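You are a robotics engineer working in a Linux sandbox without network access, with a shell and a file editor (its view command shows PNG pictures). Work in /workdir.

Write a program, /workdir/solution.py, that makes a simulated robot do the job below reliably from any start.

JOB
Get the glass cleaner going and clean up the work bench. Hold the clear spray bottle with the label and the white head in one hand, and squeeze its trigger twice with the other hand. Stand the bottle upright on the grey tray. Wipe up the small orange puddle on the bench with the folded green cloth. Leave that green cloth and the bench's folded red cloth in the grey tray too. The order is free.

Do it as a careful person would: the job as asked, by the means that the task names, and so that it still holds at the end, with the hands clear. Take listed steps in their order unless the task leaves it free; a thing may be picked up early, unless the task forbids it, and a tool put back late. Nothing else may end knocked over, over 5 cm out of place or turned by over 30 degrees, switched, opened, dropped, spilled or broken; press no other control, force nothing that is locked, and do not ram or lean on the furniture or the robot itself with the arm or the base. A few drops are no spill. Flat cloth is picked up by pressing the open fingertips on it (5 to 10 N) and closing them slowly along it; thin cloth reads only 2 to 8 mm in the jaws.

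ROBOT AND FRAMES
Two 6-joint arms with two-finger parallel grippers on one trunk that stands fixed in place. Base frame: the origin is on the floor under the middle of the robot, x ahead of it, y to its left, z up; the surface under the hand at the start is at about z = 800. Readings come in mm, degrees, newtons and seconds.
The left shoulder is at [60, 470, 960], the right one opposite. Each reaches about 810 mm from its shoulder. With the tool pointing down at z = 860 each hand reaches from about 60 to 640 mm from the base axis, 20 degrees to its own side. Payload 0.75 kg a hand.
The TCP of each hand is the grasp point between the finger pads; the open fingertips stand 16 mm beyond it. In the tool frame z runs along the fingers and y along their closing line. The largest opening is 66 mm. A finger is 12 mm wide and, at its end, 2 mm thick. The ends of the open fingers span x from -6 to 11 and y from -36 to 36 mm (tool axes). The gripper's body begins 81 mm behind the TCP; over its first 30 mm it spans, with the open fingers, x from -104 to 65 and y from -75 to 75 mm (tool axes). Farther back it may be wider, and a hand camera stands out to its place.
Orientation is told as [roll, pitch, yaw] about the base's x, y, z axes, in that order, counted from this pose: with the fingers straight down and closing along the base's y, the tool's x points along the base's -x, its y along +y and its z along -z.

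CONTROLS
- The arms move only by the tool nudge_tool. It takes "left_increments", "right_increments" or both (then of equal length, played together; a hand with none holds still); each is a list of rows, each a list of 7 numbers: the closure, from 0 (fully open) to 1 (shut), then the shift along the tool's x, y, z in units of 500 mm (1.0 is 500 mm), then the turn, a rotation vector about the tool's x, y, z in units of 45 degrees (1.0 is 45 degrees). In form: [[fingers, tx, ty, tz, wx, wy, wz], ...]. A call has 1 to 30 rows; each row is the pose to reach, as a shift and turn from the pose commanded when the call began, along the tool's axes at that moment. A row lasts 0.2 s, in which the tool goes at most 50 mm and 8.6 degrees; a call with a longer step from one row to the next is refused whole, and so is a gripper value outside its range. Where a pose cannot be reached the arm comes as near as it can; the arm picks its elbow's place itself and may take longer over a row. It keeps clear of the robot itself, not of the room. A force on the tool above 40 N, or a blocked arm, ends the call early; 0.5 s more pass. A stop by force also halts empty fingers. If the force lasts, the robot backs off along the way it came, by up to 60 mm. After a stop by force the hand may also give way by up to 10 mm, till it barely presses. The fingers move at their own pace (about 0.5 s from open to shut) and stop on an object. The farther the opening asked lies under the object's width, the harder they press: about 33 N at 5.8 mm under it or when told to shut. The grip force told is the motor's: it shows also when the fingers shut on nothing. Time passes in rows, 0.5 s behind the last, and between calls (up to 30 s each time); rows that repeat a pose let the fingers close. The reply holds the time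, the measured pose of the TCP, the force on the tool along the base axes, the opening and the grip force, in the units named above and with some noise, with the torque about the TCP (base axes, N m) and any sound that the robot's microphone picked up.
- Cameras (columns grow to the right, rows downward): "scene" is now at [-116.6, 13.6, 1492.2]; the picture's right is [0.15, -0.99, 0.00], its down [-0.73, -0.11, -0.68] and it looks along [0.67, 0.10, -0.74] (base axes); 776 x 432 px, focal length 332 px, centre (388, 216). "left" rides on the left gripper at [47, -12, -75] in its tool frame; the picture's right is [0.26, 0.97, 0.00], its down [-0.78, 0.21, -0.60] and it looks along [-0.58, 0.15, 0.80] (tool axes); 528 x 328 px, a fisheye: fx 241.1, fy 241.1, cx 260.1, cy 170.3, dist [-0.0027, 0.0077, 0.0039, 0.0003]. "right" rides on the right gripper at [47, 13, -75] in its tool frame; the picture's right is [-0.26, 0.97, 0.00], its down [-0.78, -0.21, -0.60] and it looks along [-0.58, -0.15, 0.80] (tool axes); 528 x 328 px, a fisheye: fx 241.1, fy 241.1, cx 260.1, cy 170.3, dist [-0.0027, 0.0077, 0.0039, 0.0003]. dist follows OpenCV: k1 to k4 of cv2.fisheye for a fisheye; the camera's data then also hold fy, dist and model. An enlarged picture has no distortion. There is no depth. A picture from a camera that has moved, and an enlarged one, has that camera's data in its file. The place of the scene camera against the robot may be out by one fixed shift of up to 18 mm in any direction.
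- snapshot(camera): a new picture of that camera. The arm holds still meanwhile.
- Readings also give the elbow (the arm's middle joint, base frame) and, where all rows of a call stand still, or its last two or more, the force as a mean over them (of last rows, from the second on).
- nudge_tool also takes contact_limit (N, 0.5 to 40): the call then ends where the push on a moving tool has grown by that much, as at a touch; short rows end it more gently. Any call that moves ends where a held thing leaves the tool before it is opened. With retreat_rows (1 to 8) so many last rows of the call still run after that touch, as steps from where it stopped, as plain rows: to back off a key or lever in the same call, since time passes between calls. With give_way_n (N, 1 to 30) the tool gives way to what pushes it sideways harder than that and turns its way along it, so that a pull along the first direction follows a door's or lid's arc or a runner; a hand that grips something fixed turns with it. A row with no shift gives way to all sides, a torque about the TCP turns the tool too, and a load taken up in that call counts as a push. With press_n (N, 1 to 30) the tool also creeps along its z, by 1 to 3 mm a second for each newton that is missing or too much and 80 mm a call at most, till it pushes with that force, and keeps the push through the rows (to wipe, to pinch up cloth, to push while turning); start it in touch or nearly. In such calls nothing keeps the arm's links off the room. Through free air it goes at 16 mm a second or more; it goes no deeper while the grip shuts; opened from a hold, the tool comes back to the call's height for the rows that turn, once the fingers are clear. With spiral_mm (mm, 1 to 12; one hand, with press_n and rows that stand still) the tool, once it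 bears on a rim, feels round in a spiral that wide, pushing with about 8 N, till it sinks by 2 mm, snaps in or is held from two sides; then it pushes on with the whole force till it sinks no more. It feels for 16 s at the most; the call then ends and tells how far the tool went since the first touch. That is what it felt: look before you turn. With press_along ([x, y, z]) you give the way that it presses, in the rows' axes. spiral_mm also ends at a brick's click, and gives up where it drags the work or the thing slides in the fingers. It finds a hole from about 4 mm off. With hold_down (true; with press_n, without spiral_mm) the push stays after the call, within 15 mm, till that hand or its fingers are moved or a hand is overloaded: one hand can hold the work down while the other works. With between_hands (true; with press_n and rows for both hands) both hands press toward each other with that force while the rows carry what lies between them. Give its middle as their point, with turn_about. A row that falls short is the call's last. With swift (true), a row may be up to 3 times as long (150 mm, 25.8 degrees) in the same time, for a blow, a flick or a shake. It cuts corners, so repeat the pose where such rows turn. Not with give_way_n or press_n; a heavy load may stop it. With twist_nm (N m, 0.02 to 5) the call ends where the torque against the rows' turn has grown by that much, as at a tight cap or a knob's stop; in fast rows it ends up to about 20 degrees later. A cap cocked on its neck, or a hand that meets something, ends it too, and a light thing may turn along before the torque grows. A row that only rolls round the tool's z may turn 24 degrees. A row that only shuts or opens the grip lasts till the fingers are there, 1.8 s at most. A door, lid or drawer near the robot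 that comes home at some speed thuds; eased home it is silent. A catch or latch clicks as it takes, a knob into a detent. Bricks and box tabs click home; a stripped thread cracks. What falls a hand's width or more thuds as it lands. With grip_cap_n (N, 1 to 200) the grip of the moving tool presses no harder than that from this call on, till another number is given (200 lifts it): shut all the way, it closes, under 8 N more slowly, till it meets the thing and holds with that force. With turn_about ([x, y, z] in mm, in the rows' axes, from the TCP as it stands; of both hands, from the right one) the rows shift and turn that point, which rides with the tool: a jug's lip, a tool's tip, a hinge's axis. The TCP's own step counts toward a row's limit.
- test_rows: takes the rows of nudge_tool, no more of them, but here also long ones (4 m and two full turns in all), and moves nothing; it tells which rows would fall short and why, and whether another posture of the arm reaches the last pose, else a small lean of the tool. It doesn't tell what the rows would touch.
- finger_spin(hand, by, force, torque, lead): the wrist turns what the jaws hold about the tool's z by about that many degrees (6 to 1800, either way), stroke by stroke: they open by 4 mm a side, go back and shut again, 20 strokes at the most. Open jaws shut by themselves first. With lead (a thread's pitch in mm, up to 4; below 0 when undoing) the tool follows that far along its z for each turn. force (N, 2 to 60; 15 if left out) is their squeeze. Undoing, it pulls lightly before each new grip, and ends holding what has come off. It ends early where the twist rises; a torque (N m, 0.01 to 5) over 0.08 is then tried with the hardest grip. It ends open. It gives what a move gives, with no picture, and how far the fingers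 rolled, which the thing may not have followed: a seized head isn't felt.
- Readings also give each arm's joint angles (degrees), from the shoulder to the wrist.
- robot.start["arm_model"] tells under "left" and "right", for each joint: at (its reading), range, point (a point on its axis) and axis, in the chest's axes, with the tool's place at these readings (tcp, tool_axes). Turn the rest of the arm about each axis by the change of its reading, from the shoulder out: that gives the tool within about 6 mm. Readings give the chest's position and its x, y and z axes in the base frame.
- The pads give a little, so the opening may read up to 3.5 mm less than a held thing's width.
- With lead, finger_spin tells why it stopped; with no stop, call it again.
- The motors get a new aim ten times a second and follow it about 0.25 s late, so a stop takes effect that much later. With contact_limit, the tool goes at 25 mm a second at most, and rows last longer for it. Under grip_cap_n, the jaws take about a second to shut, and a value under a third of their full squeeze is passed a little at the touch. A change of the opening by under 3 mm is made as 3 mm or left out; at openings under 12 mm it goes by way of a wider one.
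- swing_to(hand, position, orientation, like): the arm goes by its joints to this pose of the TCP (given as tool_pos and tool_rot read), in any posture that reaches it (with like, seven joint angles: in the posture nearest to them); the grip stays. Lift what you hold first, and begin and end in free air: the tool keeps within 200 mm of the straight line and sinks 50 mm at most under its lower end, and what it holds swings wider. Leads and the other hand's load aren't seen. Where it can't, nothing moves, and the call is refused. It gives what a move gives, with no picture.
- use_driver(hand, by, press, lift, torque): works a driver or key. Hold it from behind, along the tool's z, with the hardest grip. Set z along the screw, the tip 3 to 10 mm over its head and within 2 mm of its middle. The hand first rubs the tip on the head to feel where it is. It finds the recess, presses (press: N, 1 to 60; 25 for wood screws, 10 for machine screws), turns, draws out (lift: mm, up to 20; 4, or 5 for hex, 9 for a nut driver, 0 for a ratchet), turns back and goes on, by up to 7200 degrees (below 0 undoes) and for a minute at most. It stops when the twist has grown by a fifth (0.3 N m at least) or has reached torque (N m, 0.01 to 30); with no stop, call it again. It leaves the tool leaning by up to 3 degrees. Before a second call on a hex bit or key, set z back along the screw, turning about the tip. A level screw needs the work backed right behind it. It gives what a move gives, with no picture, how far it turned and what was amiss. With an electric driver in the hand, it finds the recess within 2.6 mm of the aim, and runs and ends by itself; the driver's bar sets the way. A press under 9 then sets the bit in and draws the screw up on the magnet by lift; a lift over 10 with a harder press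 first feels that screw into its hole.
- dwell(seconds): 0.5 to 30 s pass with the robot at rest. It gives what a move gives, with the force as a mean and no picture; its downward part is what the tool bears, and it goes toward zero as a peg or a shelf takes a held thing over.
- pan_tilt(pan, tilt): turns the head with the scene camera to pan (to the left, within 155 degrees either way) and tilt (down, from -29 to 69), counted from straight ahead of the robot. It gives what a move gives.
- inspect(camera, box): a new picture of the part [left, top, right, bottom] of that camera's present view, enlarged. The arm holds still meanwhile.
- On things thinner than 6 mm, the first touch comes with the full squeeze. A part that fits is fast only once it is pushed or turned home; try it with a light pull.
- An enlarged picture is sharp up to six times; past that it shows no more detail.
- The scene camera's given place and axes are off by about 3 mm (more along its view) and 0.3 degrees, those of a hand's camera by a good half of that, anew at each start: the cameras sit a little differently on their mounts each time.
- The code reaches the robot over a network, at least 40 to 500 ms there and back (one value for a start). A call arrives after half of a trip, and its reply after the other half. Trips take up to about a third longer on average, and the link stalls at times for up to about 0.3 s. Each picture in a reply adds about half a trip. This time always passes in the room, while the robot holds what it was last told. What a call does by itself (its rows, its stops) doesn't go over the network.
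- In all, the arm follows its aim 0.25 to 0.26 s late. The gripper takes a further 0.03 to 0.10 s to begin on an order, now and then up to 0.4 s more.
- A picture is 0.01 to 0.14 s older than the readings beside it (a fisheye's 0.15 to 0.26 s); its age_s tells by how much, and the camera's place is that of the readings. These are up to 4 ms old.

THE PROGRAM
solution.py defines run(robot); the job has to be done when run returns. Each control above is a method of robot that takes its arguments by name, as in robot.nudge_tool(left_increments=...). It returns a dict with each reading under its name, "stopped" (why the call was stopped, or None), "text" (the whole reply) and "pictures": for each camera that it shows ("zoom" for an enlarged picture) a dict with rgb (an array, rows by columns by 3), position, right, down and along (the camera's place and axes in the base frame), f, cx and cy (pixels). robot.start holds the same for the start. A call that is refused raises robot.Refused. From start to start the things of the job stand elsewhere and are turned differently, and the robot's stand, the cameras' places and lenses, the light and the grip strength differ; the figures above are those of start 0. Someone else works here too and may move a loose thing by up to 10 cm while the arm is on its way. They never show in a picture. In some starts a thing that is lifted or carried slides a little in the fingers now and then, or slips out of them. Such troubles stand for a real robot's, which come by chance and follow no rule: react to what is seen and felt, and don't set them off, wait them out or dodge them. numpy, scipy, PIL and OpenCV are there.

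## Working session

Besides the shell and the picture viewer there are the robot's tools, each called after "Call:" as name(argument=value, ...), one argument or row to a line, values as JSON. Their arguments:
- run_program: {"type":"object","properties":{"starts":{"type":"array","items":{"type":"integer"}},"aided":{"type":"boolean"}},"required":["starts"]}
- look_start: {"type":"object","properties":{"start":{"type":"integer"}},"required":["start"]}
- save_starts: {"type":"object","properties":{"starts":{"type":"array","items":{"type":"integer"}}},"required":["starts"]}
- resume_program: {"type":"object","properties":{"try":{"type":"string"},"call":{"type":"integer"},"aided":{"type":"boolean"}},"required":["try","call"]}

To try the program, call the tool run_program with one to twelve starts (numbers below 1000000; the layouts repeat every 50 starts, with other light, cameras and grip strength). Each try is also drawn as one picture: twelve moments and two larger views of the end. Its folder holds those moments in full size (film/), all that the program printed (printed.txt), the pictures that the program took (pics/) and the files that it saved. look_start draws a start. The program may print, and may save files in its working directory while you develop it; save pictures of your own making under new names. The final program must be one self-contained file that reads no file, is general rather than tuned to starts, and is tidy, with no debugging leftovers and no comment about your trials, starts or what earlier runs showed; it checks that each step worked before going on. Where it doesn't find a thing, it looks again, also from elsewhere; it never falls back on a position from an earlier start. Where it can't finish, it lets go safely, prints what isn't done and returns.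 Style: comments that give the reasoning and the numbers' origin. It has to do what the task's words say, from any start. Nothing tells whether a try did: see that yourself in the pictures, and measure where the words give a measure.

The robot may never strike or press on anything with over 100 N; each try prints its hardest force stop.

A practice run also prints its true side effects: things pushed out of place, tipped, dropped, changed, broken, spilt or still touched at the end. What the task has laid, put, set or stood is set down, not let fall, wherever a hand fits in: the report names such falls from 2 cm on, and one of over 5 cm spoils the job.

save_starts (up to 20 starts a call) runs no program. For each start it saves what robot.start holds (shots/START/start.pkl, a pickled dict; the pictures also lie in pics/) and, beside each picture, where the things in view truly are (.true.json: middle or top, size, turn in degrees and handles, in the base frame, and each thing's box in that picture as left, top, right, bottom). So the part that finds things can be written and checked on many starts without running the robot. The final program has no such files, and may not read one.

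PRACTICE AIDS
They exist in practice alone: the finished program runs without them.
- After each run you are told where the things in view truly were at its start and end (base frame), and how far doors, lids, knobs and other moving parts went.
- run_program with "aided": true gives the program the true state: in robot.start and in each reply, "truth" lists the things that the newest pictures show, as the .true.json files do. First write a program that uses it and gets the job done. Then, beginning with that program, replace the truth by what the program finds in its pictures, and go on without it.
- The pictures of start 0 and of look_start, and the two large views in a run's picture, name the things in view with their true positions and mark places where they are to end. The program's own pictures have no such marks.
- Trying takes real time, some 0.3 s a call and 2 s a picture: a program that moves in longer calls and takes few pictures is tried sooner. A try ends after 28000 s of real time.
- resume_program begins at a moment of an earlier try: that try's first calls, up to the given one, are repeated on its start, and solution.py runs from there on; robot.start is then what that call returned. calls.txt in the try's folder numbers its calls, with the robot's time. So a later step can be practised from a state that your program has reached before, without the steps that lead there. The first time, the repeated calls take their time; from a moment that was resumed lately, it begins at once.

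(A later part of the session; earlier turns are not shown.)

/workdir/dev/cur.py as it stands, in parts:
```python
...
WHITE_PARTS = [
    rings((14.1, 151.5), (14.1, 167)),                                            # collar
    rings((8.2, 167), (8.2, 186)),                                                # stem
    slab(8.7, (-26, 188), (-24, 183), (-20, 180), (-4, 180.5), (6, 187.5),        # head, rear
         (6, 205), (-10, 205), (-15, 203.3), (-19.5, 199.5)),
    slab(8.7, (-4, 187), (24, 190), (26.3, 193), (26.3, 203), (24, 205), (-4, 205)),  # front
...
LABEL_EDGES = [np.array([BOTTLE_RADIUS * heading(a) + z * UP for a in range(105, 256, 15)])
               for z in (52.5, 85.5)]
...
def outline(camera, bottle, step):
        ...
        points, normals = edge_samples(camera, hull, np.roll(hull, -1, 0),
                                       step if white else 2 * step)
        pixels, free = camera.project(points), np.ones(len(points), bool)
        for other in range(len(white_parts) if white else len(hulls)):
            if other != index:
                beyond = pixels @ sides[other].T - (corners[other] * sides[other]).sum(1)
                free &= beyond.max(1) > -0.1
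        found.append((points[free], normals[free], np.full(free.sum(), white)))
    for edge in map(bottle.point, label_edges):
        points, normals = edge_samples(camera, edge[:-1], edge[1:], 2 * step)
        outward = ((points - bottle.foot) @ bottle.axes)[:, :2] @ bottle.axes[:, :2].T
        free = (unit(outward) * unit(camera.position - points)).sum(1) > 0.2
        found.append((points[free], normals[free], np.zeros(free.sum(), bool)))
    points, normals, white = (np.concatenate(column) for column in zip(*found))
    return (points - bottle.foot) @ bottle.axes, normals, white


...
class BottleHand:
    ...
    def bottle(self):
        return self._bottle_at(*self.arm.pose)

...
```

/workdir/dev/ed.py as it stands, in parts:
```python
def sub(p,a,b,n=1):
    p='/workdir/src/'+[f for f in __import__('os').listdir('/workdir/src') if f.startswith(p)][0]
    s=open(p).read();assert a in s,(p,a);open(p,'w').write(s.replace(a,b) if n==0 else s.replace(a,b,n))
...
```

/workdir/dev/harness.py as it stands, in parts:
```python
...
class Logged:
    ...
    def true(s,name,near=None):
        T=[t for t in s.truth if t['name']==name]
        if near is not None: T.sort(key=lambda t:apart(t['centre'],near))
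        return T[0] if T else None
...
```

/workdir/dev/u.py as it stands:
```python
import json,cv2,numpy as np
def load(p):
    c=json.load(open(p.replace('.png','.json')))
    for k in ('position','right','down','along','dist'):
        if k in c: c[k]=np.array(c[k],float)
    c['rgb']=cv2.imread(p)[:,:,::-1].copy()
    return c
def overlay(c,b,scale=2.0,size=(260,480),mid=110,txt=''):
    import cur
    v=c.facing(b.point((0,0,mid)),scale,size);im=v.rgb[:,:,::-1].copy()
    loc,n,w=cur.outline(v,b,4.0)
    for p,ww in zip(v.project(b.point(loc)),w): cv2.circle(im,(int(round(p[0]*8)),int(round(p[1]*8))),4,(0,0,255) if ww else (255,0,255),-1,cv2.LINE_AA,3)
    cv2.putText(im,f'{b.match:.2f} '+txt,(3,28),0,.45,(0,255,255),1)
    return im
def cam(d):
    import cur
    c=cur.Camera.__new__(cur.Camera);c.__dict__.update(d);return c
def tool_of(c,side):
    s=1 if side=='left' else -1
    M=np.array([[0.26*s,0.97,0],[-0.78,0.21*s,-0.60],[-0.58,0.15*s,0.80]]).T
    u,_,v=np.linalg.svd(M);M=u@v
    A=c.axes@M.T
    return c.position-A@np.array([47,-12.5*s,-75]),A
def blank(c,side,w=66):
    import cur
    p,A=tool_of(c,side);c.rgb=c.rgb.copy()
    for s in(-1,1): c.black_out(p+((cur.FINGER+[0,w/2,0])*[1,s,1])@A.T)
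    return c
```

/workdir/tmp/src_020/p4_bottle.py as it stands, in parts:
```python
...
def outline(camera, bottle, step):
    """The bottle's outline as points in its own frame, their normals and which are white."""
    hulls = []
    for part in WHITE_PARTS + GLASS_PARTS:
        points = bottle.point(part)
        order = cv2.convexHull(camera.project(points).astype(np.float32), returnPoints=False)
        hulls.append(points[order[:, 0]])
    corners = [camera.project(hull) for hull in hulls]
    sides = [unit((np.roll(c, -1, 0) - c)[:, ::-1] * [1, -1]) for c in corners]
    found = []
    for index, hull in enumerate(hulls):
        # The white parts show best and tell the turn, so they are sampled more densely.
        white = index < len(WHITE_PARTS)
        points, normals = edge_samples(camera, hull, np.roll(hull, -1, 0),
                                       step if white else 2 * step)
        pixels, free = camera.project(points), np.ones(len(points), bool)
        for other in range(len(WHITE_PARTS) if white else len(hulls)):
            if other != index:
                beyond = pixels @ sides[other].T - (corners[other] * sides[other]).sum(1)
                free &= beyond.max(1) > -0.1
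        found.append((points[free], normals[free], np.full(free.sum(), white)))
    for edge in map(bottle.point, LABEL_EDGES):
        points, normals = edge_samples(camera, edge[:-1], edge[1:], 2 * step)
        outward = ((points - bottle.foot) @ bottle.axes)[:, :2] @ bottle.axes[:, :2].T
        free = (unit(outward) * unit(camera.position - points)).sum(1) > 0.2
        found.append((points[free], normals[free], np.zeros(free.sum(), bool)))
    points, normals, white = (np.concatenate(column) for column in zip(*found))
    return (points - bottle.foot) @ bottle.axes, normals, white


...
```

```bash
cd /workdir && cat src/p9*
```

```text
# ------------------------------------------------------------------- the job

class Bench:
    """What is known of the things on the bench."""

    def __init__(self, rig):
        self.rig = rig
        self.view = self.tray = self.bottle = self.puddle = self.layout = None
        self.cloths = {"green": None, "red": None}
        self.stowed = {"green": False, "red": False}
        self.wiped = False

    def _wide_picture(self):
        """The part of the scene that the hands can reach, enlarged."""
        return self.rig.close_up(np.array([560.0, 0.0, BENCH]), 440)

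    def _grounded(self, place):
        """The place on what is there to stand on."""
        in_tray = self.tray is not None and self.tray.inset(place) > 0
        return at_height(place, TRAY_FLOOR if in_tray else BENCH)

    def _find_bottle(self):
        rough = self.view.standing_bottle()
        if rough is None:
            return None
        foot = self._grounded(rough.foot)
        camera = self.rig.close_up(foot, 70, BOTTLE_HEIGHT)
        seen = bottle_from_afar(camera, [Bottle.standing(foot, a) for a in range(0, 360, 15)], 25)
        return Bottle.standing(seen.foot, seen.nozzle) if seen.match > SURE else None

    def _find_bottle_by_hand(self):
        """In glare the white head merges with the bench, and the glass alone is no proof. So a
        hand looks at the likeliest places from above; it also sees how the nozzle is turned."""
        places = self.view.glass_bodies()[:4]
        for place in places:
            arm = self.rig.arms_by_distance(place)[0]
            azimuth = bearing(place - SHOULDERS[arm.side])
            # From 190 mm short of it, the whole bottle shows between the fingers.
            lookout = at_height(place - 190 * heading(azimuth), SAFE_HEIGHT), pointing(azimuth, 80)
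            if not reaches(arm.side, *lookout, 1):
                continue
            arm.travel(*lookout, 1)
            camera = arm.look()
            arm.park()
            seen = max((bottle_from_hand(camera, Bottle.standing(place, nozzle), rough=True)
                        for nozzle in range(0, 360, 30)), key=lambda bottle: bottle.match)
            # At that range the hand's error is up to 70 mm, so the place is the scene camera's.
            near = [other for other in places if apart(other, seen.point(COLLAR)) < 70]
            if seen.match > SURE and near:
                return Bottle.standing(self._grounded(near[0]), seen.nozzle)
        return None

    def _lies_well(self, colour):
        """Whether the cloth is in the tray and leaves room for the bottle.

        A laid cloth's edges stand some 25 mm high. A corner may stick out over the rim by a
        twentieth of the smaller cloth; it takes a tenth to be worth working beside the bottle.
        The bottle can stand 9 mm farther into its corner than planned.
        """
        cloth = self.cloths[colour]
        outside = self.tray.inset((self.view.cloth(colour, BENCH + 25) or cloth).points) < 0
        room = on_map(distance_to(cloth.mask), self.bottle_place())
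        most_outside, least_room = (1600, 0) if self.bottle_in_tray() else (800, 20)
        return (outside.mean() < 0.5 and outside.sum() * CELL**2 < most_outside
                and room >= least_room)

    def survey(self):
        """Find everything anew; if something is missing, with the head turned other ways."""
        for pan, tilt in ((0, 50), (25, 42), (-25, 58), (5, 46)):
            self.rig.face(pan, tilt)
            self.view = view = BenchView(self._wide_picture())
            self.tray = view.tray(view.top(), was=self.tray)
            self.cloths = {colour: view.cloth(colour) for colour in self.cloths}
            self.bottle = self._find_bottle()
            puddle = view.puddle(was=self.puddle)
            # A puddle stays where it was first seen, also when the cloth comes to cover it.
            self.puddle, self.wiped = self.puddle or puddle, self.wiped and puddle is None
            if all((self.tray, self.bottle, self.puddle, *self.cloths.values())):
                break
        self.bottle = self.bottle or self._find_bottle_by_hand()
        if self.tray and not (self.layout and any(self.stowed.values())):
            self.layout = Layout(self.tray, self.cloths["green"])
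        # A cloth that has vanished under the other one is still where it was.
        self.stowed.update({colour: self._lies_well(colour)
                            for colour, cloth in self.cloths.items() if cloth and self.tray})

    def glance(self, held=None):
        """Look past the arms and a held bottle, and note if the tray or the bottle was moved."""
        camera = self._wide_picture()
        if self.bottle is not None:
            guesses = [self.bottle.moved(spin=(0, 0, angle)) for angle in range(-45, 46, 15)]
            seen = bottle_from_afar(camera, guesses, 120)
            if seen.match > SURE and apart(seen.foot, self.bottle.foot) > 15:
                self.bottle = Bottle.standing(seen.foot, seen.nozzle)
        for arm in self.rig.arms:
            camera.black_out_balls(arm_balls(arm.side, *arm.pose) + [0, 0, 0, 15])
        camera.black_out_balls((held.balls() if held else self.tall_things()) + [0, 0, 0, 12])
        view = BenchView(camera)
        if self.tray is not None:
            # Half hidden, the tray may seem 30 mm off; less counts only if the bench shows.
            seen = view.tray(self.view.top(), was=self.tray)
            if (view.shows_through(self.tray.inset(GRID) > 4)
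                    or seen and apart(seen.middle, self.tray.middle) > 35):
                if seen is None:
                    raise Failed("the tray has been moved")
                self.tray = seen
        return view

    def puddle_shows(self):
        """Whether a close-up shows even a faint tint where the puddle was."""
        view = BenchView(self.rig.close_up(at_height(self.puddle.middle, BENCH), 90))
        return (view.orange(1.07) & (distance_to(self.puddle.mask) < 40)).sum() * CELL**2 > 30

    def cloth_cells(self):
        return np.any([NO_CELLS, *(cloth.mask for cloth in self.cloths.values() if cloth)], axis=0)

    def cloth_heaps(self):
        """The cloths in the tray, whose edges come up nearly to the carried bottle's foot."""
        in_tray = self.tray is not None and self.tray.inset(GRID) > -20
        return edge_balls(self.cloth_cells() & in_tray, BENCH + 30)

    def tall_things(self):
        return NO_BALLS if self.bottle is None else self.bottle.balls()

    def _under_tray(self):
        return NO_CELLS if self.tray is None else self.tray.inset(GRID) > 0

    def all_things(self, cloth):
        """All that this cloth must not be slid into. It may go right up to the bench's edge."""
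        own = cloth.mask | (self.puddle is not None and self.puddle.mask)
        top = self.view.top()
        brink = (distance_to(~top) < 8) & (distance_to(top) < AMPLE)
        free = self.view.bare() | brink | (distance_to(own) < 20)
        return np.r_[edge_balls(~free | self._under_tray()), self.tall_things()]

    def free_places(self, near):
        """Bare places on the bench with room for the bottle, the nearest first."""
        room = distance_to(~self.view.bare() | self._under_tray()) - BOTTLE_RADIUS
        return sorted(GRID[::8, ::8][room[::8, ::8] > 20], key=lambda cell: apart(cell, near))[:150]

    def bottle_in_tray(self):
        return bool(self.bottle and self.tray
                    and self.tray.inset(self.bottle.foot) > BOTTLE_RADIUS + 5)

    def bottle_place(self):
        """Where the bottle stands in the tray, or is to stand."""
        return self.bottle.foot if self.bottle_in_tray() else self.layout.bottle_place(self.tray)


def need(**things):
    """Fail with the name of the first of things that the survey has not found."""
    for name, thing in things.items():
        if thing is None:
            raise Failed(f"the {name} was not found")


class Job:
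    """The steps of the job. Each begins with both arms parked and the bench just surveyed.

    Each needs the bottle's place, if only to keep clear of it: a sliding cloth can topple it.
    """

    def __init__(self, robot):
        self.rig = Rig(robot)
        self.bench = Bench(self.rig)
        self.squeezes = 0

    def wipe(self):
        """Wipe with the nearer hand, and leave the cloth to the arm on the tray's side."""
        bench, cloth = self.bench, self.bench.cloths["green"]
        need(puddle=bench.puddle, cloth=cloth, bottle=bench.bottle)
        arm, other = self.rig.arms_by_distance((bench.puddle.middle + cloth.middle) / 2)
        hand = ClothHand(bench, arm, "green")
        hand.pinch(cloth.long_side)  # gathered along its length it covers a near square
        hand.wipe()
        bench.wiped = True
        if bench.tray and self.rig.arms_by_distance(bench.tray.middle)[0] is other:
            hand.slide_toward(other)

    def tidy_cloth(self, colour):
        """Lay the cloth in the tray, or first slide it to the arm on the tray's side."""
        bench, cloth = self.bench, self.bench.cloths[colour]
        need(tray=bench.tray, cloth=cloth, bottle=bench.bottle)
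        arm, other = self.rig.arms_by_distance(bench.tray.middle)
        closing = cloth.long_side + 90  # a fold along its length keeps it from drooping
        hand = ClothHand(bench, arm, colour)
        if hand.can_pinch(closing):
            hand.pinch(closing)
            hand.lay_in_tray()
        else:
            hand = ClothHand(bench, other, colour)
            hand.pinch(closing)
            hand.slide_toward(arm)

    def _grips(self, options):
        """Those of the (arm, azimuth) options with which the bottle can be taken."""
        return [(arm, azimuth) for arm, azimuth in options
                if BottleHand(self.bench, arm).can_take(azimuth)]

    def _grips_to_carry(self, goal):
        """Grips from any side, first those of the arm that is better placed for the goal."""
        arms = sorted(self.rig.arms, key=lambda arm: strain(goal, SHOULDERS[arm.side]))
        return self._grips((arm, azimuth) for arm in arms
                           for azimuth in holding_azimuths(arm, self.bench.bottle.foot))

    @contextmanager
    def _holding(self, grips):
        """Take the bottle with the first of grips; after a failure, stand it on the bench."""
        if not grips:
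            raise Failed("no hand gets at the bottle")
        arm, azimuth = grips[0]
        hand = BottleHand(self.bench, arm)
        try:
            hand.take(azimuth)
            yield hand
        except Failed:
            if hand.holds:
                hand.stand_on_bench()
            raise

    def _squeeze_twice(self, hand, other):
        axes = hand.present(other)
        try:
            other.travel(*aimed_at(hand.bottle, TRIGGER, axes, 110), -1)
            hand.check_grip()
            seen = close_in(other, hand.bottle, TRIGGER, axes, (110, 62, 32))
            while self.squeezes < 2:
                seen = close_in(other, seen, TRIGGER, axes, (0,))
                hand.check_grip()
                if not squeeze(other, seen):
                    raise Failed("the trigger did not click")
                self.squeezes += 1
        finally:
            other.withdraw()

    def prime(self):
        """Squeeze the trigger and go on to the tray. The bottle has to be held from behind, to
        leave the trigger free; if it cannot be, it is first moved and turned."""
        bottle = self.bench.bottle
        need(bottle=bottle)
        left, right = self.rig.arms
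        arm, other = (right, left) if bottle.nozzle >= 0 else (left, right)
        grips = self._grips((arm, bottle.nozzle + inward(arm) * askew)
                            for askew in (5, -5, 15, -15, 25))
        if grips:
            with self._holding(grips) as hand:
                self._squeeze_twice(hand, other)
                need(tray=self.bench.tray)
                hand.stand_in_tray()
        else:
            with self._holding(self._grips_to_carry(bottle.foot)) as hand:
                hand.stand_on_bench(turned=wrap(75 * inward(arm) - bottle.nozzle))

    def tidy_bottle(self):
        need(bottle=self.bench.bottle, tray=self.bench.tray)
        with self._holding(self._grips_to_carry(self.bench.bottle_place())) as hand:
            hand.stand_in_tray()

    def open_steps(self):
        """What is still to do, in the order to do it. The thin red cloth goes in before the
        thick green one, and the bottle last, so that no cloth has to be laid beside it."""
        bench = self.bench
        steps = [("wiping up the puddle", bench.wiped, self.wipe),
                 *((f"laying the {colour} cloth in the tray", bench.stowed[colour],
                    partial(self.tidy_cloth, colour)) for colour in ("red", "green")),
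                 ("squeezing the trigger twice", self.squeezes == 2, self.prime),
                 ("standing the bottle in the tray", bench.bottle_in_tray(), self.tidy_bottle)]
        return {name: step for name, done, step in steps if not done}

    def clear_and_survey(self):
        for arm in self.rig.arms:
            # A stop on the way out, as when a cloth drops from the opening fingers, is no
            # reason to give up; the third one is.
            for _ in range(2):
                with suppress(Failed):
                    arm.withdraw()
            arm.withdraw()
        self.bench.survey()

    def work(self):
        """Do the first open step until the survey shows it done, six times at most, and so on."""
        attempts = Counter()
        while True:
            self.clear_and_survey()
            steps = self.open_steps()
            name = next((name for name in steps if attempts[name] < 6), None)
            if name is None:
                return
            attempts[name] += 1
            try:
                steps[name]()
            except Exception as failure:  # whatever it was, the hands must set down and let go
                print(f"{name}: {failure}")


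def run(robot):
    job = Job(robot)
    try:
        job.work()
    except Failed as failure:
        print(f"Not done: clearing the hands and checking the bench ({failure})")
    left = job.open_steps()
    print("Not done: " + ", ".join(left) if left else "All steps are done.")
```

```bash
cd /workdir && cat dev/ed.py && cat dev/harness.py dev/trace.py && cat dev/glare3.py && grep -n "glass_only" src/*
```

```text
def sub(p,a,b,n=1):
    p='/workdir/src/'+[f for f in __import__('os').listdir('/workdir/src') if f.startswith(p)][0]
    s=open(p).read();assert a in s,(p,a);open(p,'w').write(s.replace(a,b) if n==0 else s.replace(a,b,n))
def cut(p,a,b,new):
    p='/workdir/src/'+[f for f in __import__('os').listdir('/workdir/src') if f.startswith(p)][0]
    s=open(p).read();i=s.index(a);j=s.index(b,i) if b else len(s);open(p,'w').write(s[:i]+new+s[j:])

import time as _time, pickle as _pickle
np.set_printoptions(suppress=True,precision=1,linewidth=200)
class Logged:
    def __init__(s,robot):
        s._r=robot; s.start=robot.start; s.Refused=robot.Refused; s.log=[]; s.f=open('dev.txt','w'); s.t0=_time.time(); s.truth=robot.start.get('truth',[])
    def say(s,*a):
        print(*a,file=s.f,flush=True)
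    def true(s,name,near=None):
        T=[t for t in s.truth if t['name']==name]
        if near is not None: T.sort(key=lambda t:apart(t['centre'],near))
        return T[0] if T else None
    def __getattr__(s,name):
        def f(**k):
            t=_time.time()
            try: r=getattr(s._r,name)(**k)
            except s.Refused as e:
                s.say('  REFUSED',name,e); s.log.append((len(s.log)+1,name,k,{})); raise
            d={a:b for a,b in r.items() if a not in('pictures','text')}; d['real']=_time.time()-t
            s.truth=r.get('truth',s.truth)
            s.log.append((len(s.log)+1,name,k,d)); _pickle.dump(s.log,open('log.pkl','wb'))
            extra={a:b for a,b in r.items() if a not in s.start and not any(w in a for w in ('allow','taken','times;','mean force','stopped in','stops so'))}
            if r.get('heard'): extra['heard']=r['heard']
            o=f"  #{len(s.log)} {name[:7]} {k.get('camera','')} t{r.get('time_s','')} r{d['real']:.0f}"
            for h in ('left','right'):
                if h+'_increments' in k or k.get('hand')==h:
                    o+=f" {h[0].upper()}{len(k.get(h+'_increments',[]))}{'p' if 'press_n' in k else ''} {r[h+'_tool_pos']} {[round(v) for v in r[h+'_tool_rot']]} F{[round(v) for v in r[h+'_ft_force']]} w{r[h+'_width']}"
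            s.say(o,r['stopped'] or '',extra or '')
            return r
        return f

# ---- tracing (dev only)
_L=None;_fits=[]
def _wrapf(name,fmt):
    f=globals()[name]
    def g(*a,**k):
        t=_time.time();r=f(*a,**k);_L.say(f'    {name} {fmt(r,a,k)} ({_time.time()-t:.1f}s)');return r
    globals()[name]=g
def _tb():
    x=_L.true('labelled spray bottle');y=_L.true('labelled spray trigger')
    return f" TRUE {x['centre']} {x['yaw']+180} t{x['tilt']} {y and y['now']}" if x else ''
def _fb(r,a,k):
    _fits.append((len(_L.log),dict(a[0].__dict__,rgb=cv2.imencode('.png',a[0].rgb)[1]),[g.__dict__ for g in (a[1] if isinstance(a[1],list) else [a[1]])],a[2:],k,r.__dict__))
    return f'{r.foot} {r.nozzle:.0f} t{r.tilt:.1f} m{r.match:.2f}'+_tb()
def _wrapm(cls,name):
    f=getattr(cls,name)
    def g(*a,**k):
        _L.say(f'> {cls.__name__}.{name}',*[x for x in a[1:] if isinstance(x,(str,int,float))])
        try: return f(*a,**k)
        except Exception as e: _L.say(f'! {name}: {e}', '' if isinstance(e,Failed) else __import__('traceback').format_exc());raise
    setattr(cls,name,g)
_wrapf('bottle_from_hand',_fb);_wrapf('cloth_offset',lambda r,a,k:r);_wrapf('squeeze',lambda r,a,k:r)
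_afar=bottle_from_afar
def bottle_from_afar(*a,**k):
    r=_afar(*a,**k)
    if k.get('keep')!=2: _L.say('    afar',_fb(r,a,k))
    return r
for _c in (Job,ClothHand,BottleHand):
    for _n in list(vars(_c)):
        if callable(vars(_c)[_n]) and not _n.startswith('_') and _n not in('open_steps','can_take','can_pinch'): _wrapm(_c,_n)
_sv=Bench.survey
def _survey(b):
    _sv(b);_L.say('  SURVEY tray',b.tray and (b.tray.middle[:2],b.tray.azimuth),'bottle',b.bottle and (b.bottle.foot,round(b.bottle.nozzle)),*[(c,p and (p.middle[:2],int(p.mask.sum()*4),round(p.long_side),b.tray and round(float(np.mean(b.tray.inset(b.view.cloth(c,BENCH+25).points)>0)),2))) for c,p in b.cloths.items()],'wiped',b.wiped,b.stowed)
Bench.survey=_survey
_gl=Bench.glance
def _glance(b,*a):
    t=b.tray;v=_gl(b,*a)
    if b.tray is not t: _L.say('  TRAY MOVED',b.tray,_L.true('tray'))
    return v
Bench.glance=_glance
_mt=cv2.matchTemplate
def _mt2(a,b,m):
    r=_mt(a,b,m)
    if m==cv2.TM_CCOEFF_NORMED: _L.say('    label',round(float(r.max()),2),cv2.minMaxLoc(r)[3])
    return r
cv2.matchTemplate=_mt2
_rt=ClothHand._route_to_tray
def _rt2(h,p):
    r=_rt(h,p);e=r[-1];_L.say('    LAY',h.colour,(e[0]+16*e[1][:,2]-h.offset)[:2],'long',round((h.cloth.long_side+bearing(e[1][:,1])-bearing(p[:,1]))%180));return r
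ClothHand._route_to_tray=_rt2
_run=run
def run(robot):
    global _L
    _L=Logged(robot)
    try: _run(_L)
    finally: _pickle.dump(_fits,open('fits.pkl','wb'));print('real',round(_time.time()-_L.t0))
import sys,glob,time; sys.path.insert(0,'dev')
from glare import *
for d in sys.argv[2:]:
    F=sorted(glob.glob(d+'/pics/*zoom.png'))
    for name,G in (('first',F[:2]),('last',F[-2:])):
        if '1204' in d:
            if name=='last': G=F[6:8]
            foot=np.array([470,-46,800.]);ref=1;K=[1]
        else: o=survey(G,1,1); ref=o[0].bench_colour[1]; foot=o[6].foot;K=eval(sys.argv[1])
        for k in K:
            v=BenchView(gain(G[0],k,ref)); t=time.time(); P=v.glass_bodies(); t=time.time()-t
            e=[apart(p,foot) for p in P]; i=int(np.argmin(e)); r=v.standing_bottle()
            s=bottle_from_afar(gain(G[1],k,ref),[Bottle.standing(at_height(r.foot,BENCH),a) for a in range(0,360,15)],25)
            p=v.puddle()
            print(d[9:],name,k,'body #%d %.0fmm (%.0fs)'%(i,e[i],t),'| whole %.0fmm %.0fdeg m%.2f'%(apart(s.foot,foot),s.nozzle,s.match),'| puddle',p and (p.middle[:2].round().tolist(),int(p.mask.sum()*4)),flush=True)
src/p4_bottle.py:44:    glass_only: bool = False  # whether head and label are left out of its outline
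src/p4_bottle.py:85:    white_parts, label_edges = ([], []) if bottle.glass_only else (WHITE_PARTS, LABEL_EDGES)
src/p5_bench.py:206:        guesses = [Bottle(at_height(cell, BENCH), np.eye(3), glass_only=True)
```

```bash
cd /workdir && cat src/p6* src/p7* src/p8*
```

```text
# ------------------------------------------------------------------ planning

# Distances to keep from things. Guided by its camera, a hand is within 10 mm of its aim.
AMPLE, TIGHT = 22.0, 6.0
NO_BALLS = np.zeros((0, 4))


def roomiest(options, what):
    """Of (room, option) pairs, the first option with ample room, or else the roomiest."""
    most, best = TIGHT, None
    for room, option in options:
        if room >= AMPLE:
            return option
        if room > most:
            most, best = room, option
    if best is None:
        raise Failed(f"there is no room or reach to {what}")
    return best


def shifted(balls, shift):
    return balls + np.r_[shift, 0.0]


def tips_at(place, z, axes):
    """The tool pose with the fingertips, 16 mm beyond the TCP, over place at height z."""
    return at_height(place, z) - 16 * axes[:, 2], axes


class Space:
    """The room that an arm, with a load of balls in its tool frame, has among obstacles."""

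    def __init__(self, side, bend, obstacles, load=NO_BALLS):
        self.side, self.bend, self.obstacles, self.load = side, bend, obstacles, load

    def _gaps(self, poses):
        """The gaps along straight lines through poses; [-inf] if the arm cannot follow them."""
        if not all(reaches(self.side, *pose, self.bend) for pose in poses):
            return [-np.inf]
        steps = poses[:1] + through(poses[0], poses[1:], 25.0)
        angles = [joint_angles(self.side, *step, self.bend) for step in steps]
        # Where the wrist is nearly straight, the forearm would have to whip round.
        if any(q is None or abs(q[4]) < 14 or abs(q[3]) > 140 for q in angles):
            return [-np.inf]
        return [gap(np.r_[arm_balls(self.side, position, axes),
                          np.c_[position + self.load[:, :3] @ axes.T, self.load[:, 3]]],
                    self.obstacles) for position, axes in steps]

    def room(self, *poses):
        return min(self._gaps(list(poses)))

    def routes(self, start, ends):
        """(room, waypoints) for the ways from start to each of ends, straight or by a detour."""
        for end in ends:
            most = self.room(end)
            if most <= TIGHT:
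                continue
            steps = between(start, end, 25.0)
            sideways = np.cross(unit(end[0] - start[0]), UP)
            halfway, axes = steps[(len(steps) - 1) // 2]
            for detour in (0, 60, -60, 130, -130):
                waypoints = [(halfway + detour * sideways, axes), end] if detour else [end]
                # The start is as tight as it is: the first steps need only lead out of it.
                gaps = np.array(self._gaps(between(start, waypoints[0], 25.0)[:1] + waypoints))
                gaps[:3] += np.clip(AMPLE - gaps[0], 0, AMPLE)
                yield min(gaps.min(), most), waypoints
                if gaps.min() >= most - 1:
                    break


def pinch_spot(cloth, tray):
    """The cloth's point nearest to its middle where the open fingers won't catch the tray's rim."""
    points = cloth.points
    on_rim = tray is not None and np.abs(tray.inset(points) - 4) < 45
    return points[np.argmin(np.linalg.norm(points - cloth.middle, axis=1) + 100 * on_rim)]


def plan_pinch(side, place, closing, obstacles):
    """Tool axes to pinch at place: steep, and closing as near to the azimuth closing as can be."""
    radial = bearing(place - SHOULDERS[side])
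    wanted = radial + wrap(closing + 90 - radial, 180)
    choices = sorted(itertools.product(range(-90, 91, 10), range(90, 44, -5)),
                     key=lambda choice: 0.8 * abs(choice[0]) - choice[1])
    space = Space(side, 1, obstacles)
    options = ((space.room(*(tips_at(place, z, axes) for z in (BENCH - 10, CLOTH_CARRY))), axes)
               for axes in (pointing(wanted + off, dip) for off, dip in choices))
    return roomiest(options, "pinch the cloth")


def strain(places, shoulder):
    """How awkward places are for an arm that holds the bottle: its elbow is half bent with the
    hand 600 mm out, and straight at 770."""
    reach = np.linalg.norm((places - shoulder)[..., :2], axis=-1)
    return np.abs(reach - 600) + 1000 * (reach > 770)


def standing_places(tray, cloths, shoulder):
    """Places for the bottle on the tray's bare floor: roomy ones first, then handy ones."""
    cells = GRID.reshape(-1, 3)
    # The floor is flat from 12 mm inside the tray's edge.
    room = np.minimum(tray.inset(cells) - 12, on_map(distance_to(cloths), cells)) - BOTTLE_RADIUS
    cost = strain(cells, shoulder) - 10 * np.minimum(room, 16)
    return cells[room > 3][np.argsort(cost[room > 3])]


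class Layout:
    """How the three things share the tray, whose floor is 231 by 181 mm.

    The bottle gets a corner that a hand comes to at ease, without passing over the cloths. The
    green cloth (190 by 125 mm) lies along the side or across the end that is away from it,
    whichever takes less turning, since the hand's error turns along. It covers about half of the
    red one (125 mm square), so that both lie on the floor and in sight.
    """
    # The cloths' middles along and across the tray, counted away from the bottle.
    ALONG = {"green": (22, 35, 0), "red": (25, -26, 0)}
    ACROSS = {"green": (50, 0, 0), "red": (-15, 27, 0)}

    def __init__(self, tray, green):
        nearest = [(min(tray.corners(), key=partial(apart, shoulder)), shoulder)
                   for shoulder in SHOULDERS.values()]
        self.to_bottle = min(nearest, key=lambda pair: strain(*pair))[0] - tray.middle
        self.across = green is not None and abs(wrap(green.long_side - tray.azimuth, 180)) > 45

    def bottle_place(self, tray):
        return min(tray.corners(), key=partial(apart, tray.middle + self.to_bottle))

    def cloth_places(self, tray, cloth, colour):
        """Pairs of a place for the cloth's middle and a turn, the best first."""
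        axes = turn("z", tray.azimuth)
        away = np.sign((tray.middle - self.bottle_place(tray)) @ axes)
        place = tray.middle + axes @ (away * (self.ACROSS if self.across else self.ALONG)[colour])
        period = 180 if colour == "green" else 90
        least = wrap(tray.azimuth + 90 * self.across - cloth.long_side, period)
        return itertools.product([place, *(place + rings((10, 0), (20, 0), (30, 0))[::3])],
                                 (least, least - np.copysign(period, least)))


# ---------------------------------------------------------- handling a cloth

# A fold of all four layers reads 12 to 16 mm in the green cloth and 9 mm in the red one.
# Lifted by fewer layers, a cloth falls open.
FULL_PINCH = {"green": 11.5, "red": 7.5}


class ClothHand:
    """A hand that takes up a cloth. offset leads from the map to that hand's readings."""

    def __init__(self, bench, arm, colour):
        self.bench, self.arm, self.colour = bench, arm, colour
        self.cloth = bench.cloths[colour]
        self.spot = pinch_spot(self.cloth, bench.tray)
        self.offset = np.zeros(3)
        self.edge = NO_BALLS

    def _above(self, height, closing):
        """The tool pose over the spot to pinch, which moves up to 45 mm nearer if it has to."""
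        obstacles = shifted(self.bench.tall_things(), self.offset)
        for _ in range(4):
            place = self.spot + self.offset
            with suppress(Failed):
                return tips_at(place, height, plan_pinch(self.arm.side, place, closing, obstacles))
            self.spot = self.spot + 15 * heading(bearing(SHOULDERS[self.arm.side] - place))
        raise Failed(f"the {self.arm.side} hand does not get at the {self.colour} cloth")

    def _space(self, obstacles):
        return Space(self.arm.side, 1, shifted(obstacles, self.offset), self.edge)

    def _level(self, place):
        """The present tool pose, shifted over a place on the map."""
        axes = self.arm.axes
        return at_height(tips_at(place + self.offset, 0, axes)[0], self.arm.position[2]), axes

    def _check_held(self):
        if self.arm.grip != SHUT or self.arm.width < ONE_LAYER:
            raise Failed(f"the {self.colour} cloth is not in the fingers")

    def can_pinch(self, closing):
        """Whether this hand gets at the cloth, even if it is 20 mm farther than on the map."""
        outward = heading(bearing(self.spot - SHOULDERS[self.arm.side]))
        with suppress(Failed):
            plan_pinch(self.arm.side, self.spot + 20 * outward, closing, self.bench.tall_things())
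            return True
        return False

    def _open_and_level(self, touched):
        """Let go of a poor pinch, begun at the height touched, and level the fingertips.

        If the tool is tilted unlike its reading, only the lower finger bears: the hand sinks as
        that finger goes its 30 mm inward, and is pushed away by it as it opens. A level hand
        keeps within 2 mm. It may also have sunk into a crease, hence 7 degrees at most.
        """
        arm, (shut, axes) = self.arm, self.arm.pose
        arm.press(4, rows=3, grip=OPEN)
        sunk, aside = touched - shut[2], (arm.position - shut) @ axes[:, 1]
        if min(sunk, abs(aside)) > 2:
            tilt = np.copysign(min(np.degrees(sunk / 30), 7), aside)
            arm.move(shut + 25 * UP, turn_by(tilt * np.cross(UP, axes[:, 1])) @ axes, speed=80)

    def pinch(self, closing):
        """Come down on the cloth's middle and pinch up a fold, closing along that azimuth."""
        arm = self.arm
        arm.travel(*self._above(CLOTH_CARRY + 10, closing), 1)
        for height in (BENCH + 75, BENCH + 45):
            if self.bench.glance().has_moved(self.cloth, self.colour):
                raise Failed(f"the {self.colour} cloth has been moved")
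            self.offset = cloth_offset(arm.look(), self.cloth, self.colour)
            arm.move(*self._above(height, closing), speed=120)
        # Each new pinch presses harder, to get down to the lowest layer.
        for force in (8, 10, 13, 16):
            arm.touch_down(force)
            touched = arm.position[2]
            # Cloth that slides under the closing fingers may count as lost and end the call.
            with suppress(Failed):
                arm.press(force, rows=5, grip=SHUT)
                if arm.width >= FULL_PINCH[self.colour] or force == 16:
                    break
            self._open_and_level(touched)
        self._check_held()
        self.edge = edge_balls(self.cloth.mask)[::2]
        self.edge[:, :3] = (self.edge[:, :3] + self.offset - arm.position) @ arm.axes
        self.edge[:, 1] *= 1 - 30 / np.ptp(self.edge[:, 1])  # the fold takes up 30 mm

    def _drag(self, poses, force=5):
        self.arm.press(force, [position for position, _ in poses])
        self._check_held()

    def _drag_to(self, places, what, keep_off=NO_BALLS):
        """Slide the cloth to the first of places that is free and clear of keep_off."""
        space, beside = self._space(self.bench.all_things(self.cloth)), self._space(keep_off)
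        ends = (pose for pose in map(self._level, places) if beside.room(pose) > TIGHT)
        self._drag(roomiest(space.routes(self.arm.pose, ends), what))

    def _rub(self, middle):
        """Slide the cloth over middle and go twice through a star of strokes, each as long as
        the puddle (65 mm) or as there is room for."""
        flat, tall = map(self._space, (self.bench.all_things(self.cloth), self.bench.tall_things()))

        def is_free(place, margin=2):
            # It does no harm if the soft cloth grazes the tray, but the bottle could topple.
            return flat.room(self._level(place)) > margin and tall.room(self._level(place)) > 15

        # Beside the tray the cloth cannot be centred on the puddle; then its end does the work.
        near = [middle, *(middle + rings(*((radius, 0) for radius in range(5, 61, 5)))[::2])]
        centre = next((place for place in near if is_free(place, margin=12)), middle)
        self._drag_to([centre], "get to the puddle")
        rays = (np.linspace(centre, centre + 65 * heading(azimuth), 14)
                for azimuth in (90, 270, 45, 225, 0, 180, 315, 135, 270))
        star = [self._level([centre, *itertools.takewhile(is_free, ray)][-1]) for ray in rays]
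        self._drag(2 * star, force=8)

    def wipe(self):
        """Rub across the puddle until the scene camera sees none of it."""
        bench, middle, shoulder = self.bench, self.bench.puddle.middle, SHOULDERS[self.arm.side]
        around = sorted(middle + rings((150, 0), (180, 0)),
                        key=lambda place: apart(place, shoulder) + 2 * apart(place, middle))
        sight = np.linspace(at_height(middle, BENCH), bench.rig.overview.position, 25)
        for _ in range(3):
            bench.glance()
            self._rub(middle)
            self._drag_to(around, "uncover the puddle", np.c_[sight, np.full(25, 45.0)])
            if not bench.puddle_shows():
                return
        raise Failed("some of the puddle is left")

    def slide_toward(self, other):
        """Slide the cloth to where the other arm can take it from straight above, or nearly."""
        cells = GRID[::5, ::5].reshape(-1, 3)
        here, shoulder = self.arm.position - self.offset, SHOULDERS[other.side]
        # With the tool pointing down an arm reaches 560 mm; the gripper is 85 mm wide a side.
        tall = self.bench.tall_things()
        places = sorted((cell for cell in cells if apart(cell, shoulder) < 700
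                         and gap(np.array([[*cell[:2], BENCH + 120, 85.0]]), tall) > 40),
                        key=lambda cell: max(apart(cell, shoulder), 560) + 0.1 * apart(cell, here))
        self._drag_to(places, f"pass the {self.colour} cloth on")

    def _route_to_tray(self, pinched):
        """Waypoints to above the best place in the tray; pinched: the tool's axes at the pinch."""
        bench = self.bench
        places = bench.layout.cloth_places(bench.tray, self.cloth, self.colour)
        off_middle = self.spot - self.cloth.middle
        # The slant of the pinch keeps the cloth level; a steeper tool is the second choice.
        slant = np.degrees(np.arccos(np.clip(-pinched[2, 2], -1, 1)))
        tilts = [pinched @ turn("y", steeper) for steeper in np.arange(0, slant + 5, 10)]
        ends = (tips_at(place + turn("z", angle) @ off_middle + self.offset,
                        CLOTH_CARRY + self.offset[2], turn("z", angle) @ axes)
                for place, angle in places for axes in tilts)
        return roomiest(self._space(bench.tall_things()).routes(self.arm.pose, ends),
                        f"carry the {self.colour} cloth to the tray")

    def lay_in_tray(self):
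        """Lift the cloth, carry it over the tray, wherever that is by then, and set it down."""
        arm, (start, pinched) = self.arm, self.arm.pose
        self.offset[2] = start[2] - tips_at(start, CLOTH_LEVEL, pinched)[0][2]
        self.bench.glance()
        arm.move(start + (CLOTH_CARRY - CLOTH_LEVEL) * UP, speed=150)
        for _ in range(3):
            self._check_held()
            tray = self.bench.tray
            route = self._route_to_tray(pinched)
            arm.follow(route, speed=180)
            self.bench.glance()
            if self.bench.tray is tray:
                break
        arm.move(route[-1][0] - 75 * UP, route[-1][1], speed=120)
        arm.touch_down(7)


# ------------------------------------------------------- handling the bottle

# The hand camera hangs under the fingers: a dip of 20 degrees keeps it 30 mm above the foot,
# and the bracket over the fingers 14 mm from the head.
HOLD_DIP = 20.0
# Between the back of the collar and the tip of the trigger, 49 mm apart, in the bottle's frame.
TRIGGER = np.array([10.8, 0.0, 162.5])
SQUEEZE_DIP = 15.0


def inward(arm):
    """The sign of the azimuths that lead from this arm toward the other one."""
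    return 1 if arm.side == "right" else -1


def aimed_at(bottle, point, axes, distance):
    """The tool pose so far short of a point of the bottle, with axes given in its frame."""
    axes = bottle.axes @ axes
    return bottle.point(point) - distance * axes[:, 2], axes


def close_in(arm, bottle, point, axes, distances):
    """Bring the TCP to a point of the bottle in stages, guided by the hand's camera.

    The hand is at the first of the distances. Returns the bottle as the hand last saw it.
    """
    # From behind or in front, the bottle's turn hardly shows; then the one given is kept.
    nozzle = bottle.nozzle if abs(axes[1, 2]) < 0.7 else None
    for stage, distance in enumerate(distances):
        for attempt in range(3):
            if stage or attempt:
                arm.move(*aimed_at(bottle, point, axes, distance), speed=60, within=3.5)
            camera = arm.look()
            seen = bottle_from_hand(camera, bottle, rough=distance > 90)
            if seen.match < SURE + 0.1:
                again = bottle_from_hand(camera, seen, rough=distance > 30)
                seen = max(seen, again, key=lambda b: b.match)
            if seen.match < SURE - 0.05:
                raise Failed(f"the {arm.side} hand does not see the bottle")
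            undone = 0 if nozzle is None else nozzle - seen.nozzle
            bottle = Bottle(seen.foot, seen.axes @ turn("z", undone))
            # The open fingers pass the bottle with 8 mm to spare on each side.
            miss = (bottle.point(point) - arm.position) @ arm.axes - [0, 0, distance]
            if distance > 50 or np.abs(miss).max() < 5:
                break
    return bottle


def squeeze(arm, bottle):
    """Pinch collar and trigger together once. Returns whether the pump was worked."""
    start, sounds = arm.position, len(arm.rig.sounds)
    try:
        # The trigger gives 13 mm; the hand goes with it by half of that, so the collar stays put.
        arm.move(start - 6.5 * bottle.axes[:, 0], speed=10, grip=SHUT)
        arm.set_grip(SHUT)
        arm.move(start, speed=15, grip=OPEN)
    except Failed:
        arm.set_grip(OPEN)
    return any("click" in sound for sound in arm.rig.sounds[sounds:])


def holding_azimuths(arm, place):
    """Ways for the fingers to point at place: nearly along the arm, as a straight wrist
    cannot steer."""
    return bearing(place - SHOULDERS[arm.side]) + inward(arm) * np.array([25, 15, 40, -15, -30])


class BottleHand:
    """A hand that takes the bottle. Its readings carry on from where the bottle was last seen."""

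    def __init__(self, bench, arm):
        self.bench, self.arm = bench, arm
        self.seen, self.seen_at = bench.bottle, arm.pose
        self.at_grip = self.label_pixel = None

    @property
    def holds(self):
        return self.arm.grip == SHUT and 33 < self.arm.width < 50  # the 47 mm body gives a little

    @property
    def bottle(self):
        return self._bottle_at(*self.arm.pose)

    def _bottle_at(self, position, axes):
        axes = axes @ self.seen_at[1].T @ self.seen.axes
        return Bottle(self.seen.point(WAIST) + position - self.seen_at[0] - axes @ WAIST, axes)

    def _pose_for(self, bottle):
        return (self.seen_at[0] + bottle.point(WAIST) - self.seen.point(WAIST),
                bottle.axes @ self.seen.axes.T @ self.seen_at[1])

    def _carrying_pose(self, bottle):
        """The tool pose that has the bottle at this place, but upright and at carrying height."""
        foot = at_height(bottle.point(WAIST), BOTTLE_CARRY)
        return self._pose_for(Bottle.standing(foot, bottle.nozzle))

    def _sight(self, ground=None):
        """Find the held bottle in the scene picture, standing on the level ground or in the air.

        It may slide or tip in the fingers, but neither changes its distance ahead by much.
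        """
        if not self.holds:
            raise Failed("the bottle is not in the fingers")
        guess = self.bottle
        if ground is not None:
            guess = guess.moved((ground - guess.foot[2]) * UP)
        camera = self.bench.rig.close_up(guess.foot - 20 * UP, 70, BOTTLE_HEIGHT + 20)
        guesses = [guess.moved(spin=(lean, 0, yaw))
                   for lean in (0, -4, 4, -8, 8, -12, 12) for yaw in (0, -12, 12)]
        seen = bottle_from_afar(camera, guesses, 50, heading(0) if ground is None else UP, lean=5.0)
        self.seen, self.seen_at = seen if seen.match > SURE else guess, self.arm.pose

    def _hover(self):
        """See to it that the bottle hangs upright and at its carrying height."""
        for _ in range(3):
            self._sight()
            if abs(self.bottle.foot[2] - BOTTLE_CARRY) < 9 and self.bottle.tilt < 5:
                break
            self.arm.move(*self._carrying_pose(self.bottle), speed=60, within=4)

    def _carry(self, goals, what):
        """Carry the bottle to the first of the poses in goals that it can get to.

        Its height is checked every 100 mm: slid down, its foot would catch the tray's rim.
        """
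        self._hover()
        arm, load, waist = self.arm, self.bottle.balls(), self.bottle.point(WAIST)
        load[:, :3] = (load[:, :3] - waist) @ arm.axes
        cloths = shifted(self.bench.cloth_heaps(), arm.position - waist)
        space = Space(arm.side, arm.bend, cloths, load)
        # Cloth is soft: any way that clears it counts as ample.
        route = roomiest(((room + AMPLE - TIGHT, waypoints) for room, waypoints
                          in space.routes(arm.pose, map(self._pose_for, goals))), what)
        stations = [self._bottle_at(*pose) for pose in through(arm.pose, route, 100.0, 90.0)]
        for station in stations:
            arm.move(*self._carrying_pose(station), speed=90)
            self._hover()

    def can_take(self, azimuth):
        axes = pointing(azimuth - self.seen.nozzle, HOLD_DIP)
        space = Space(self.arm.side, -1, self.bench.cloth_heaps())
        # From in front, the bracket over the fingers would meet the nozzle.
        return (abs(wrap(azimuth - self.seen.nozzle)) < 140
                and space.room(*(aimed_at(self.seen, WAIST, axes, d) for d in (130, -25))) > 0)

    def take(self, azimuth):
        """Grip the standing bottle's waist, the fingers pointing toward azimuth, and lift it."""
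        arm, bottle = self.arm, self.seen
        axes = pointing(azimuth - bottle.nozzle, HOLD_DIP)
        point = WAIST + 4 * axes[:, 2]  # well between the pads
        arm.travel(*aimed_at(bottle, point, axes, 130), -1)
        self.bench.glance()
        if self.bench.bottle is not bottle:
            raise Failed("the bottle has been moved")
        close_in(arm, bottle, point, axes, (130, 75, 42, 0))
        arm.set_grip(SHUT, rows=4)
        self.seen_at, self.bench.bottle = arm.pose, None
        self._sight(bottle.foot[2])
        arm.move(arm.position + (BOTTLE_CARRY - bottle.foot[2]) * UP, speed=60)
        self.at_grip = arm.rig.picture(arm.side)
        self.label_pixel = self.at_grip.project(arm.position - (BOTTLE_RADIUS + 4) * arm.axes[:, 2])

    def check_grip(self):
        """The label must be within 10 mm (40 px) of where this hand's camera first saw it."""
        def label(camera, size):
            # Only the lettering counts, not the other hand's shadow on it.
            light = np.log(camera.rgb.mean(2, dtype=np.float32) + 10)
            letters = cv2.GaussianBlur(light, (0, 0), 2) - cv2.GaussianBlur(light, (0, 0), 8)
            return cv2.getRectSubPix(letters, (size, size), self.label_pixel.tolist())

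        now = label(self.arm.rig.picture(self.arm.side), 150)
        likeness = cv2.matchTemplate(now, label(self.at_grip, 70), cv2.TM_CCOEFF_NORMED).max()
        if not self.holds or likeness < 0.7:
            raise Failed("the bottle has slid in the fingers")

    def present(self, other):
        """Hold the bottle so that the other hand gets at the trigger from the robot's side.

        With the nozzle 65 degrees from straight ahead both wrists are at ease, and the spray
        goes over the bench, away from the robot. Returns that hand's axes in the bottle's frame.
        """
        axes = pointing(-90 * inward(self.arm), SQUEEZE_DIP)
        space = Space(other.side, -1, NO_BALLS)
        goals = (Bottle.standing(at_height(place, BOTTLE_CARRY), nozzle * inward(self.arm))
                 for place in np.linspace(self.bottle.foot, BETWEEN_ARMS, 8)
                 for nozzle in (65, 75, 55))
        self._carry((goal for goal in goals
                     if space.room(*(aimed_at(goal, TRIGGER, axes, d) for d in (130, -50))) > 0),
                    "bring both hands to the bottle")
        return axes

    def _goals(self, places):
        """The bottle over each of places, turned as suits the arm."""
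        lead = self.bottle.nozzle - bearing(self.arm.axes[:, 2])
        return (Bottle.standing(at_height(place, BOTTLE_CARRY), azimuth + lead)
                for place in places for azimuth in holding_azimuths(self.arm, place))

    def _lower(self, ground):
        arm = self.arm
        arm.move(arm.position - max(self.bottle.foot[2] - ground - 10, 3) * UP, speed=50)
        arm.touch_down(4)
        self._sight(ground)

    def stand_in_tray(self):
        """Stand the bottle on the tray's bare floor; it stays in the hand."""
        bench = self.bench

        def is_over(places, within):
            return np.linalg.norm(places - at_height(self.bottle.foot, 0), axis=1).min() < within

        for _ in range(4):
            bench.glance(self.bottle)
            tray = bench.tray
            places = standing_places(tray, bench.cloth_cells(), SHOULDERS[self.arm.side])
            self._carry(self._goals(places), "stand the bottle in the tray")
            bench.glance(self.bottle)
            if bench.tray is tray and is_over(places, 4):
                self._lower(TRAY_FLOOR)
                if is_over(places, 5) and self.bottle.tilt < 7:  # it would topple at about 20
                    return
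                self.arm.move(self.arm.position + 30 * UP, speed=60)
        raise Failed("the bottle does not stand well in the tray")

    def stand_on_bench(self, turned=0.0):
        """Stand the bottle where both hands reach it, turned by as much of an angle as can be."""
        places = self.bench.free_places(BETWEEN_ARMS)
        goals = (Bottle.standing(at_height(place, BOTTLE_CARRY), self.bottle.nozzle + angle)
                 for angle in np.linspace(turned, 0, 8) for place in places[:5])
        self._carry(itertools.chain(goals, self._goals(places)), "stand the bottle on the bench")
        self._lower(BENCH)
```

```bash
cd /workdir && python3 - <<'E'
import sys; sys.path.insert(0,'dev')
from ed import *
sub('p4',"    glass_only: bool = False  # whether head and label are left out of its outline","    headless: bool = False  # whether the white parts are left out of its outline")
sub('p4',"    white_parts, label_edges = ([], []) if bottle.glass_only else (WHITE_PARTS, LABEL_EDGES)\n","    white_parts = [] if bottle.headless else WHITE_PARTS\n")
sub('p4',"map(bottle.point, label_edges)","map(bottle.point, LABEL_EDGES)")
sub('p5',"glass_only=True","headless=True")
E
python3 - <<'E'
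import json,glob,numpy as np
P=[]
for f in glob.glob('/workdir/shots/*/pics/*scene.true.json'):
    d=json.load(open(f))
    T=d if isinstance(d,list) else d.get('things',d)
    for t in T:
        if any(w in t['name'] for w in ('spill','puddle','stain','drip')): P.append((t['name'],*t.get('centre',t.get('top',[0,0,0]))[:2]))
names=set(p[0] for p in P); print(names)
for n in names:
    A=np.array([p[1:] for p in P if p[0]==n]); print(n,len(A),A.min(0),A.max(0),np.linalg.norm(A,axis=1).max())
E
cat dev/glare.py; ls runs | tail -15
```

```text
set()
# first survey of runs under synthetic gain: python3 dev/glare.py "1,1.6,2,2.6" runs...
import sys,glob; sys.path.insert(0,'dev')
from cur import *
from u import *
def gain(f,k,ref):
    c=load(f); 
    if k!=1: c['rgb']=np.clip((c['rgb']+14.)*(k*150+14)/(ref+14)-14,0,255).round()
    return Camera(c)
def survey(F,k,ref):
    v=BenchView(gain(F[0],k,ref)); T=v.tray(v.top()); r=v.standing_bottle()
    s=bottle_from_afar(gain(F[1],k,ref),[Bottle.standing(at_height(r.foot,BENCH),a) for a in range(0,360,15)],25)
    return v,T,v.cloth('red'),v.cloth('green'),v.puddle(),r,s
if __name__=='__main__':
  for d in sys.argv[2:]:
    F=sorted(glob.glob(d+'/pics/*zoom.png')); o=survey(F,1,1); ref=o[0].bench_colour[1]
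    for k in eval(sys.argv[1]+','):
        n=survey(F,k,ref) if k!=1 else o
        e=lambda i:'NONE' if n[i] is None else '%.0f'%apart(n[i].middle,o[i].middle)+('/%d'%(n[i].mask.sum()*4) if i>1 else '')
        b=lambda i:'%.0fmm %.0fdeg m%.2f'%(apart(n[i].foot,o[6].foot),n[i].nozzle,n[i].match)
        print(d[9:],k,'top %.2f'%(n[0].top().sum()/o[0].top().sum()),'tray',e(1),'red',e(2),'green',e(3),'puddle',e(4),'| rough',b(5),'| fine',b(6),flush=True)
        if k==1: print('   ',n[1],[None if x is None else x.middle[:2].round() for x in n[2:5]],n[5].foot.round())
019_start339
019_start347
019_start389
020_start1000
020_start1056
020_start1102
020_start1153
020_start1204
020_start1255
020_start1307
020_start1359
020_start1412
020_start1465
020_start1519
020_start1589
```

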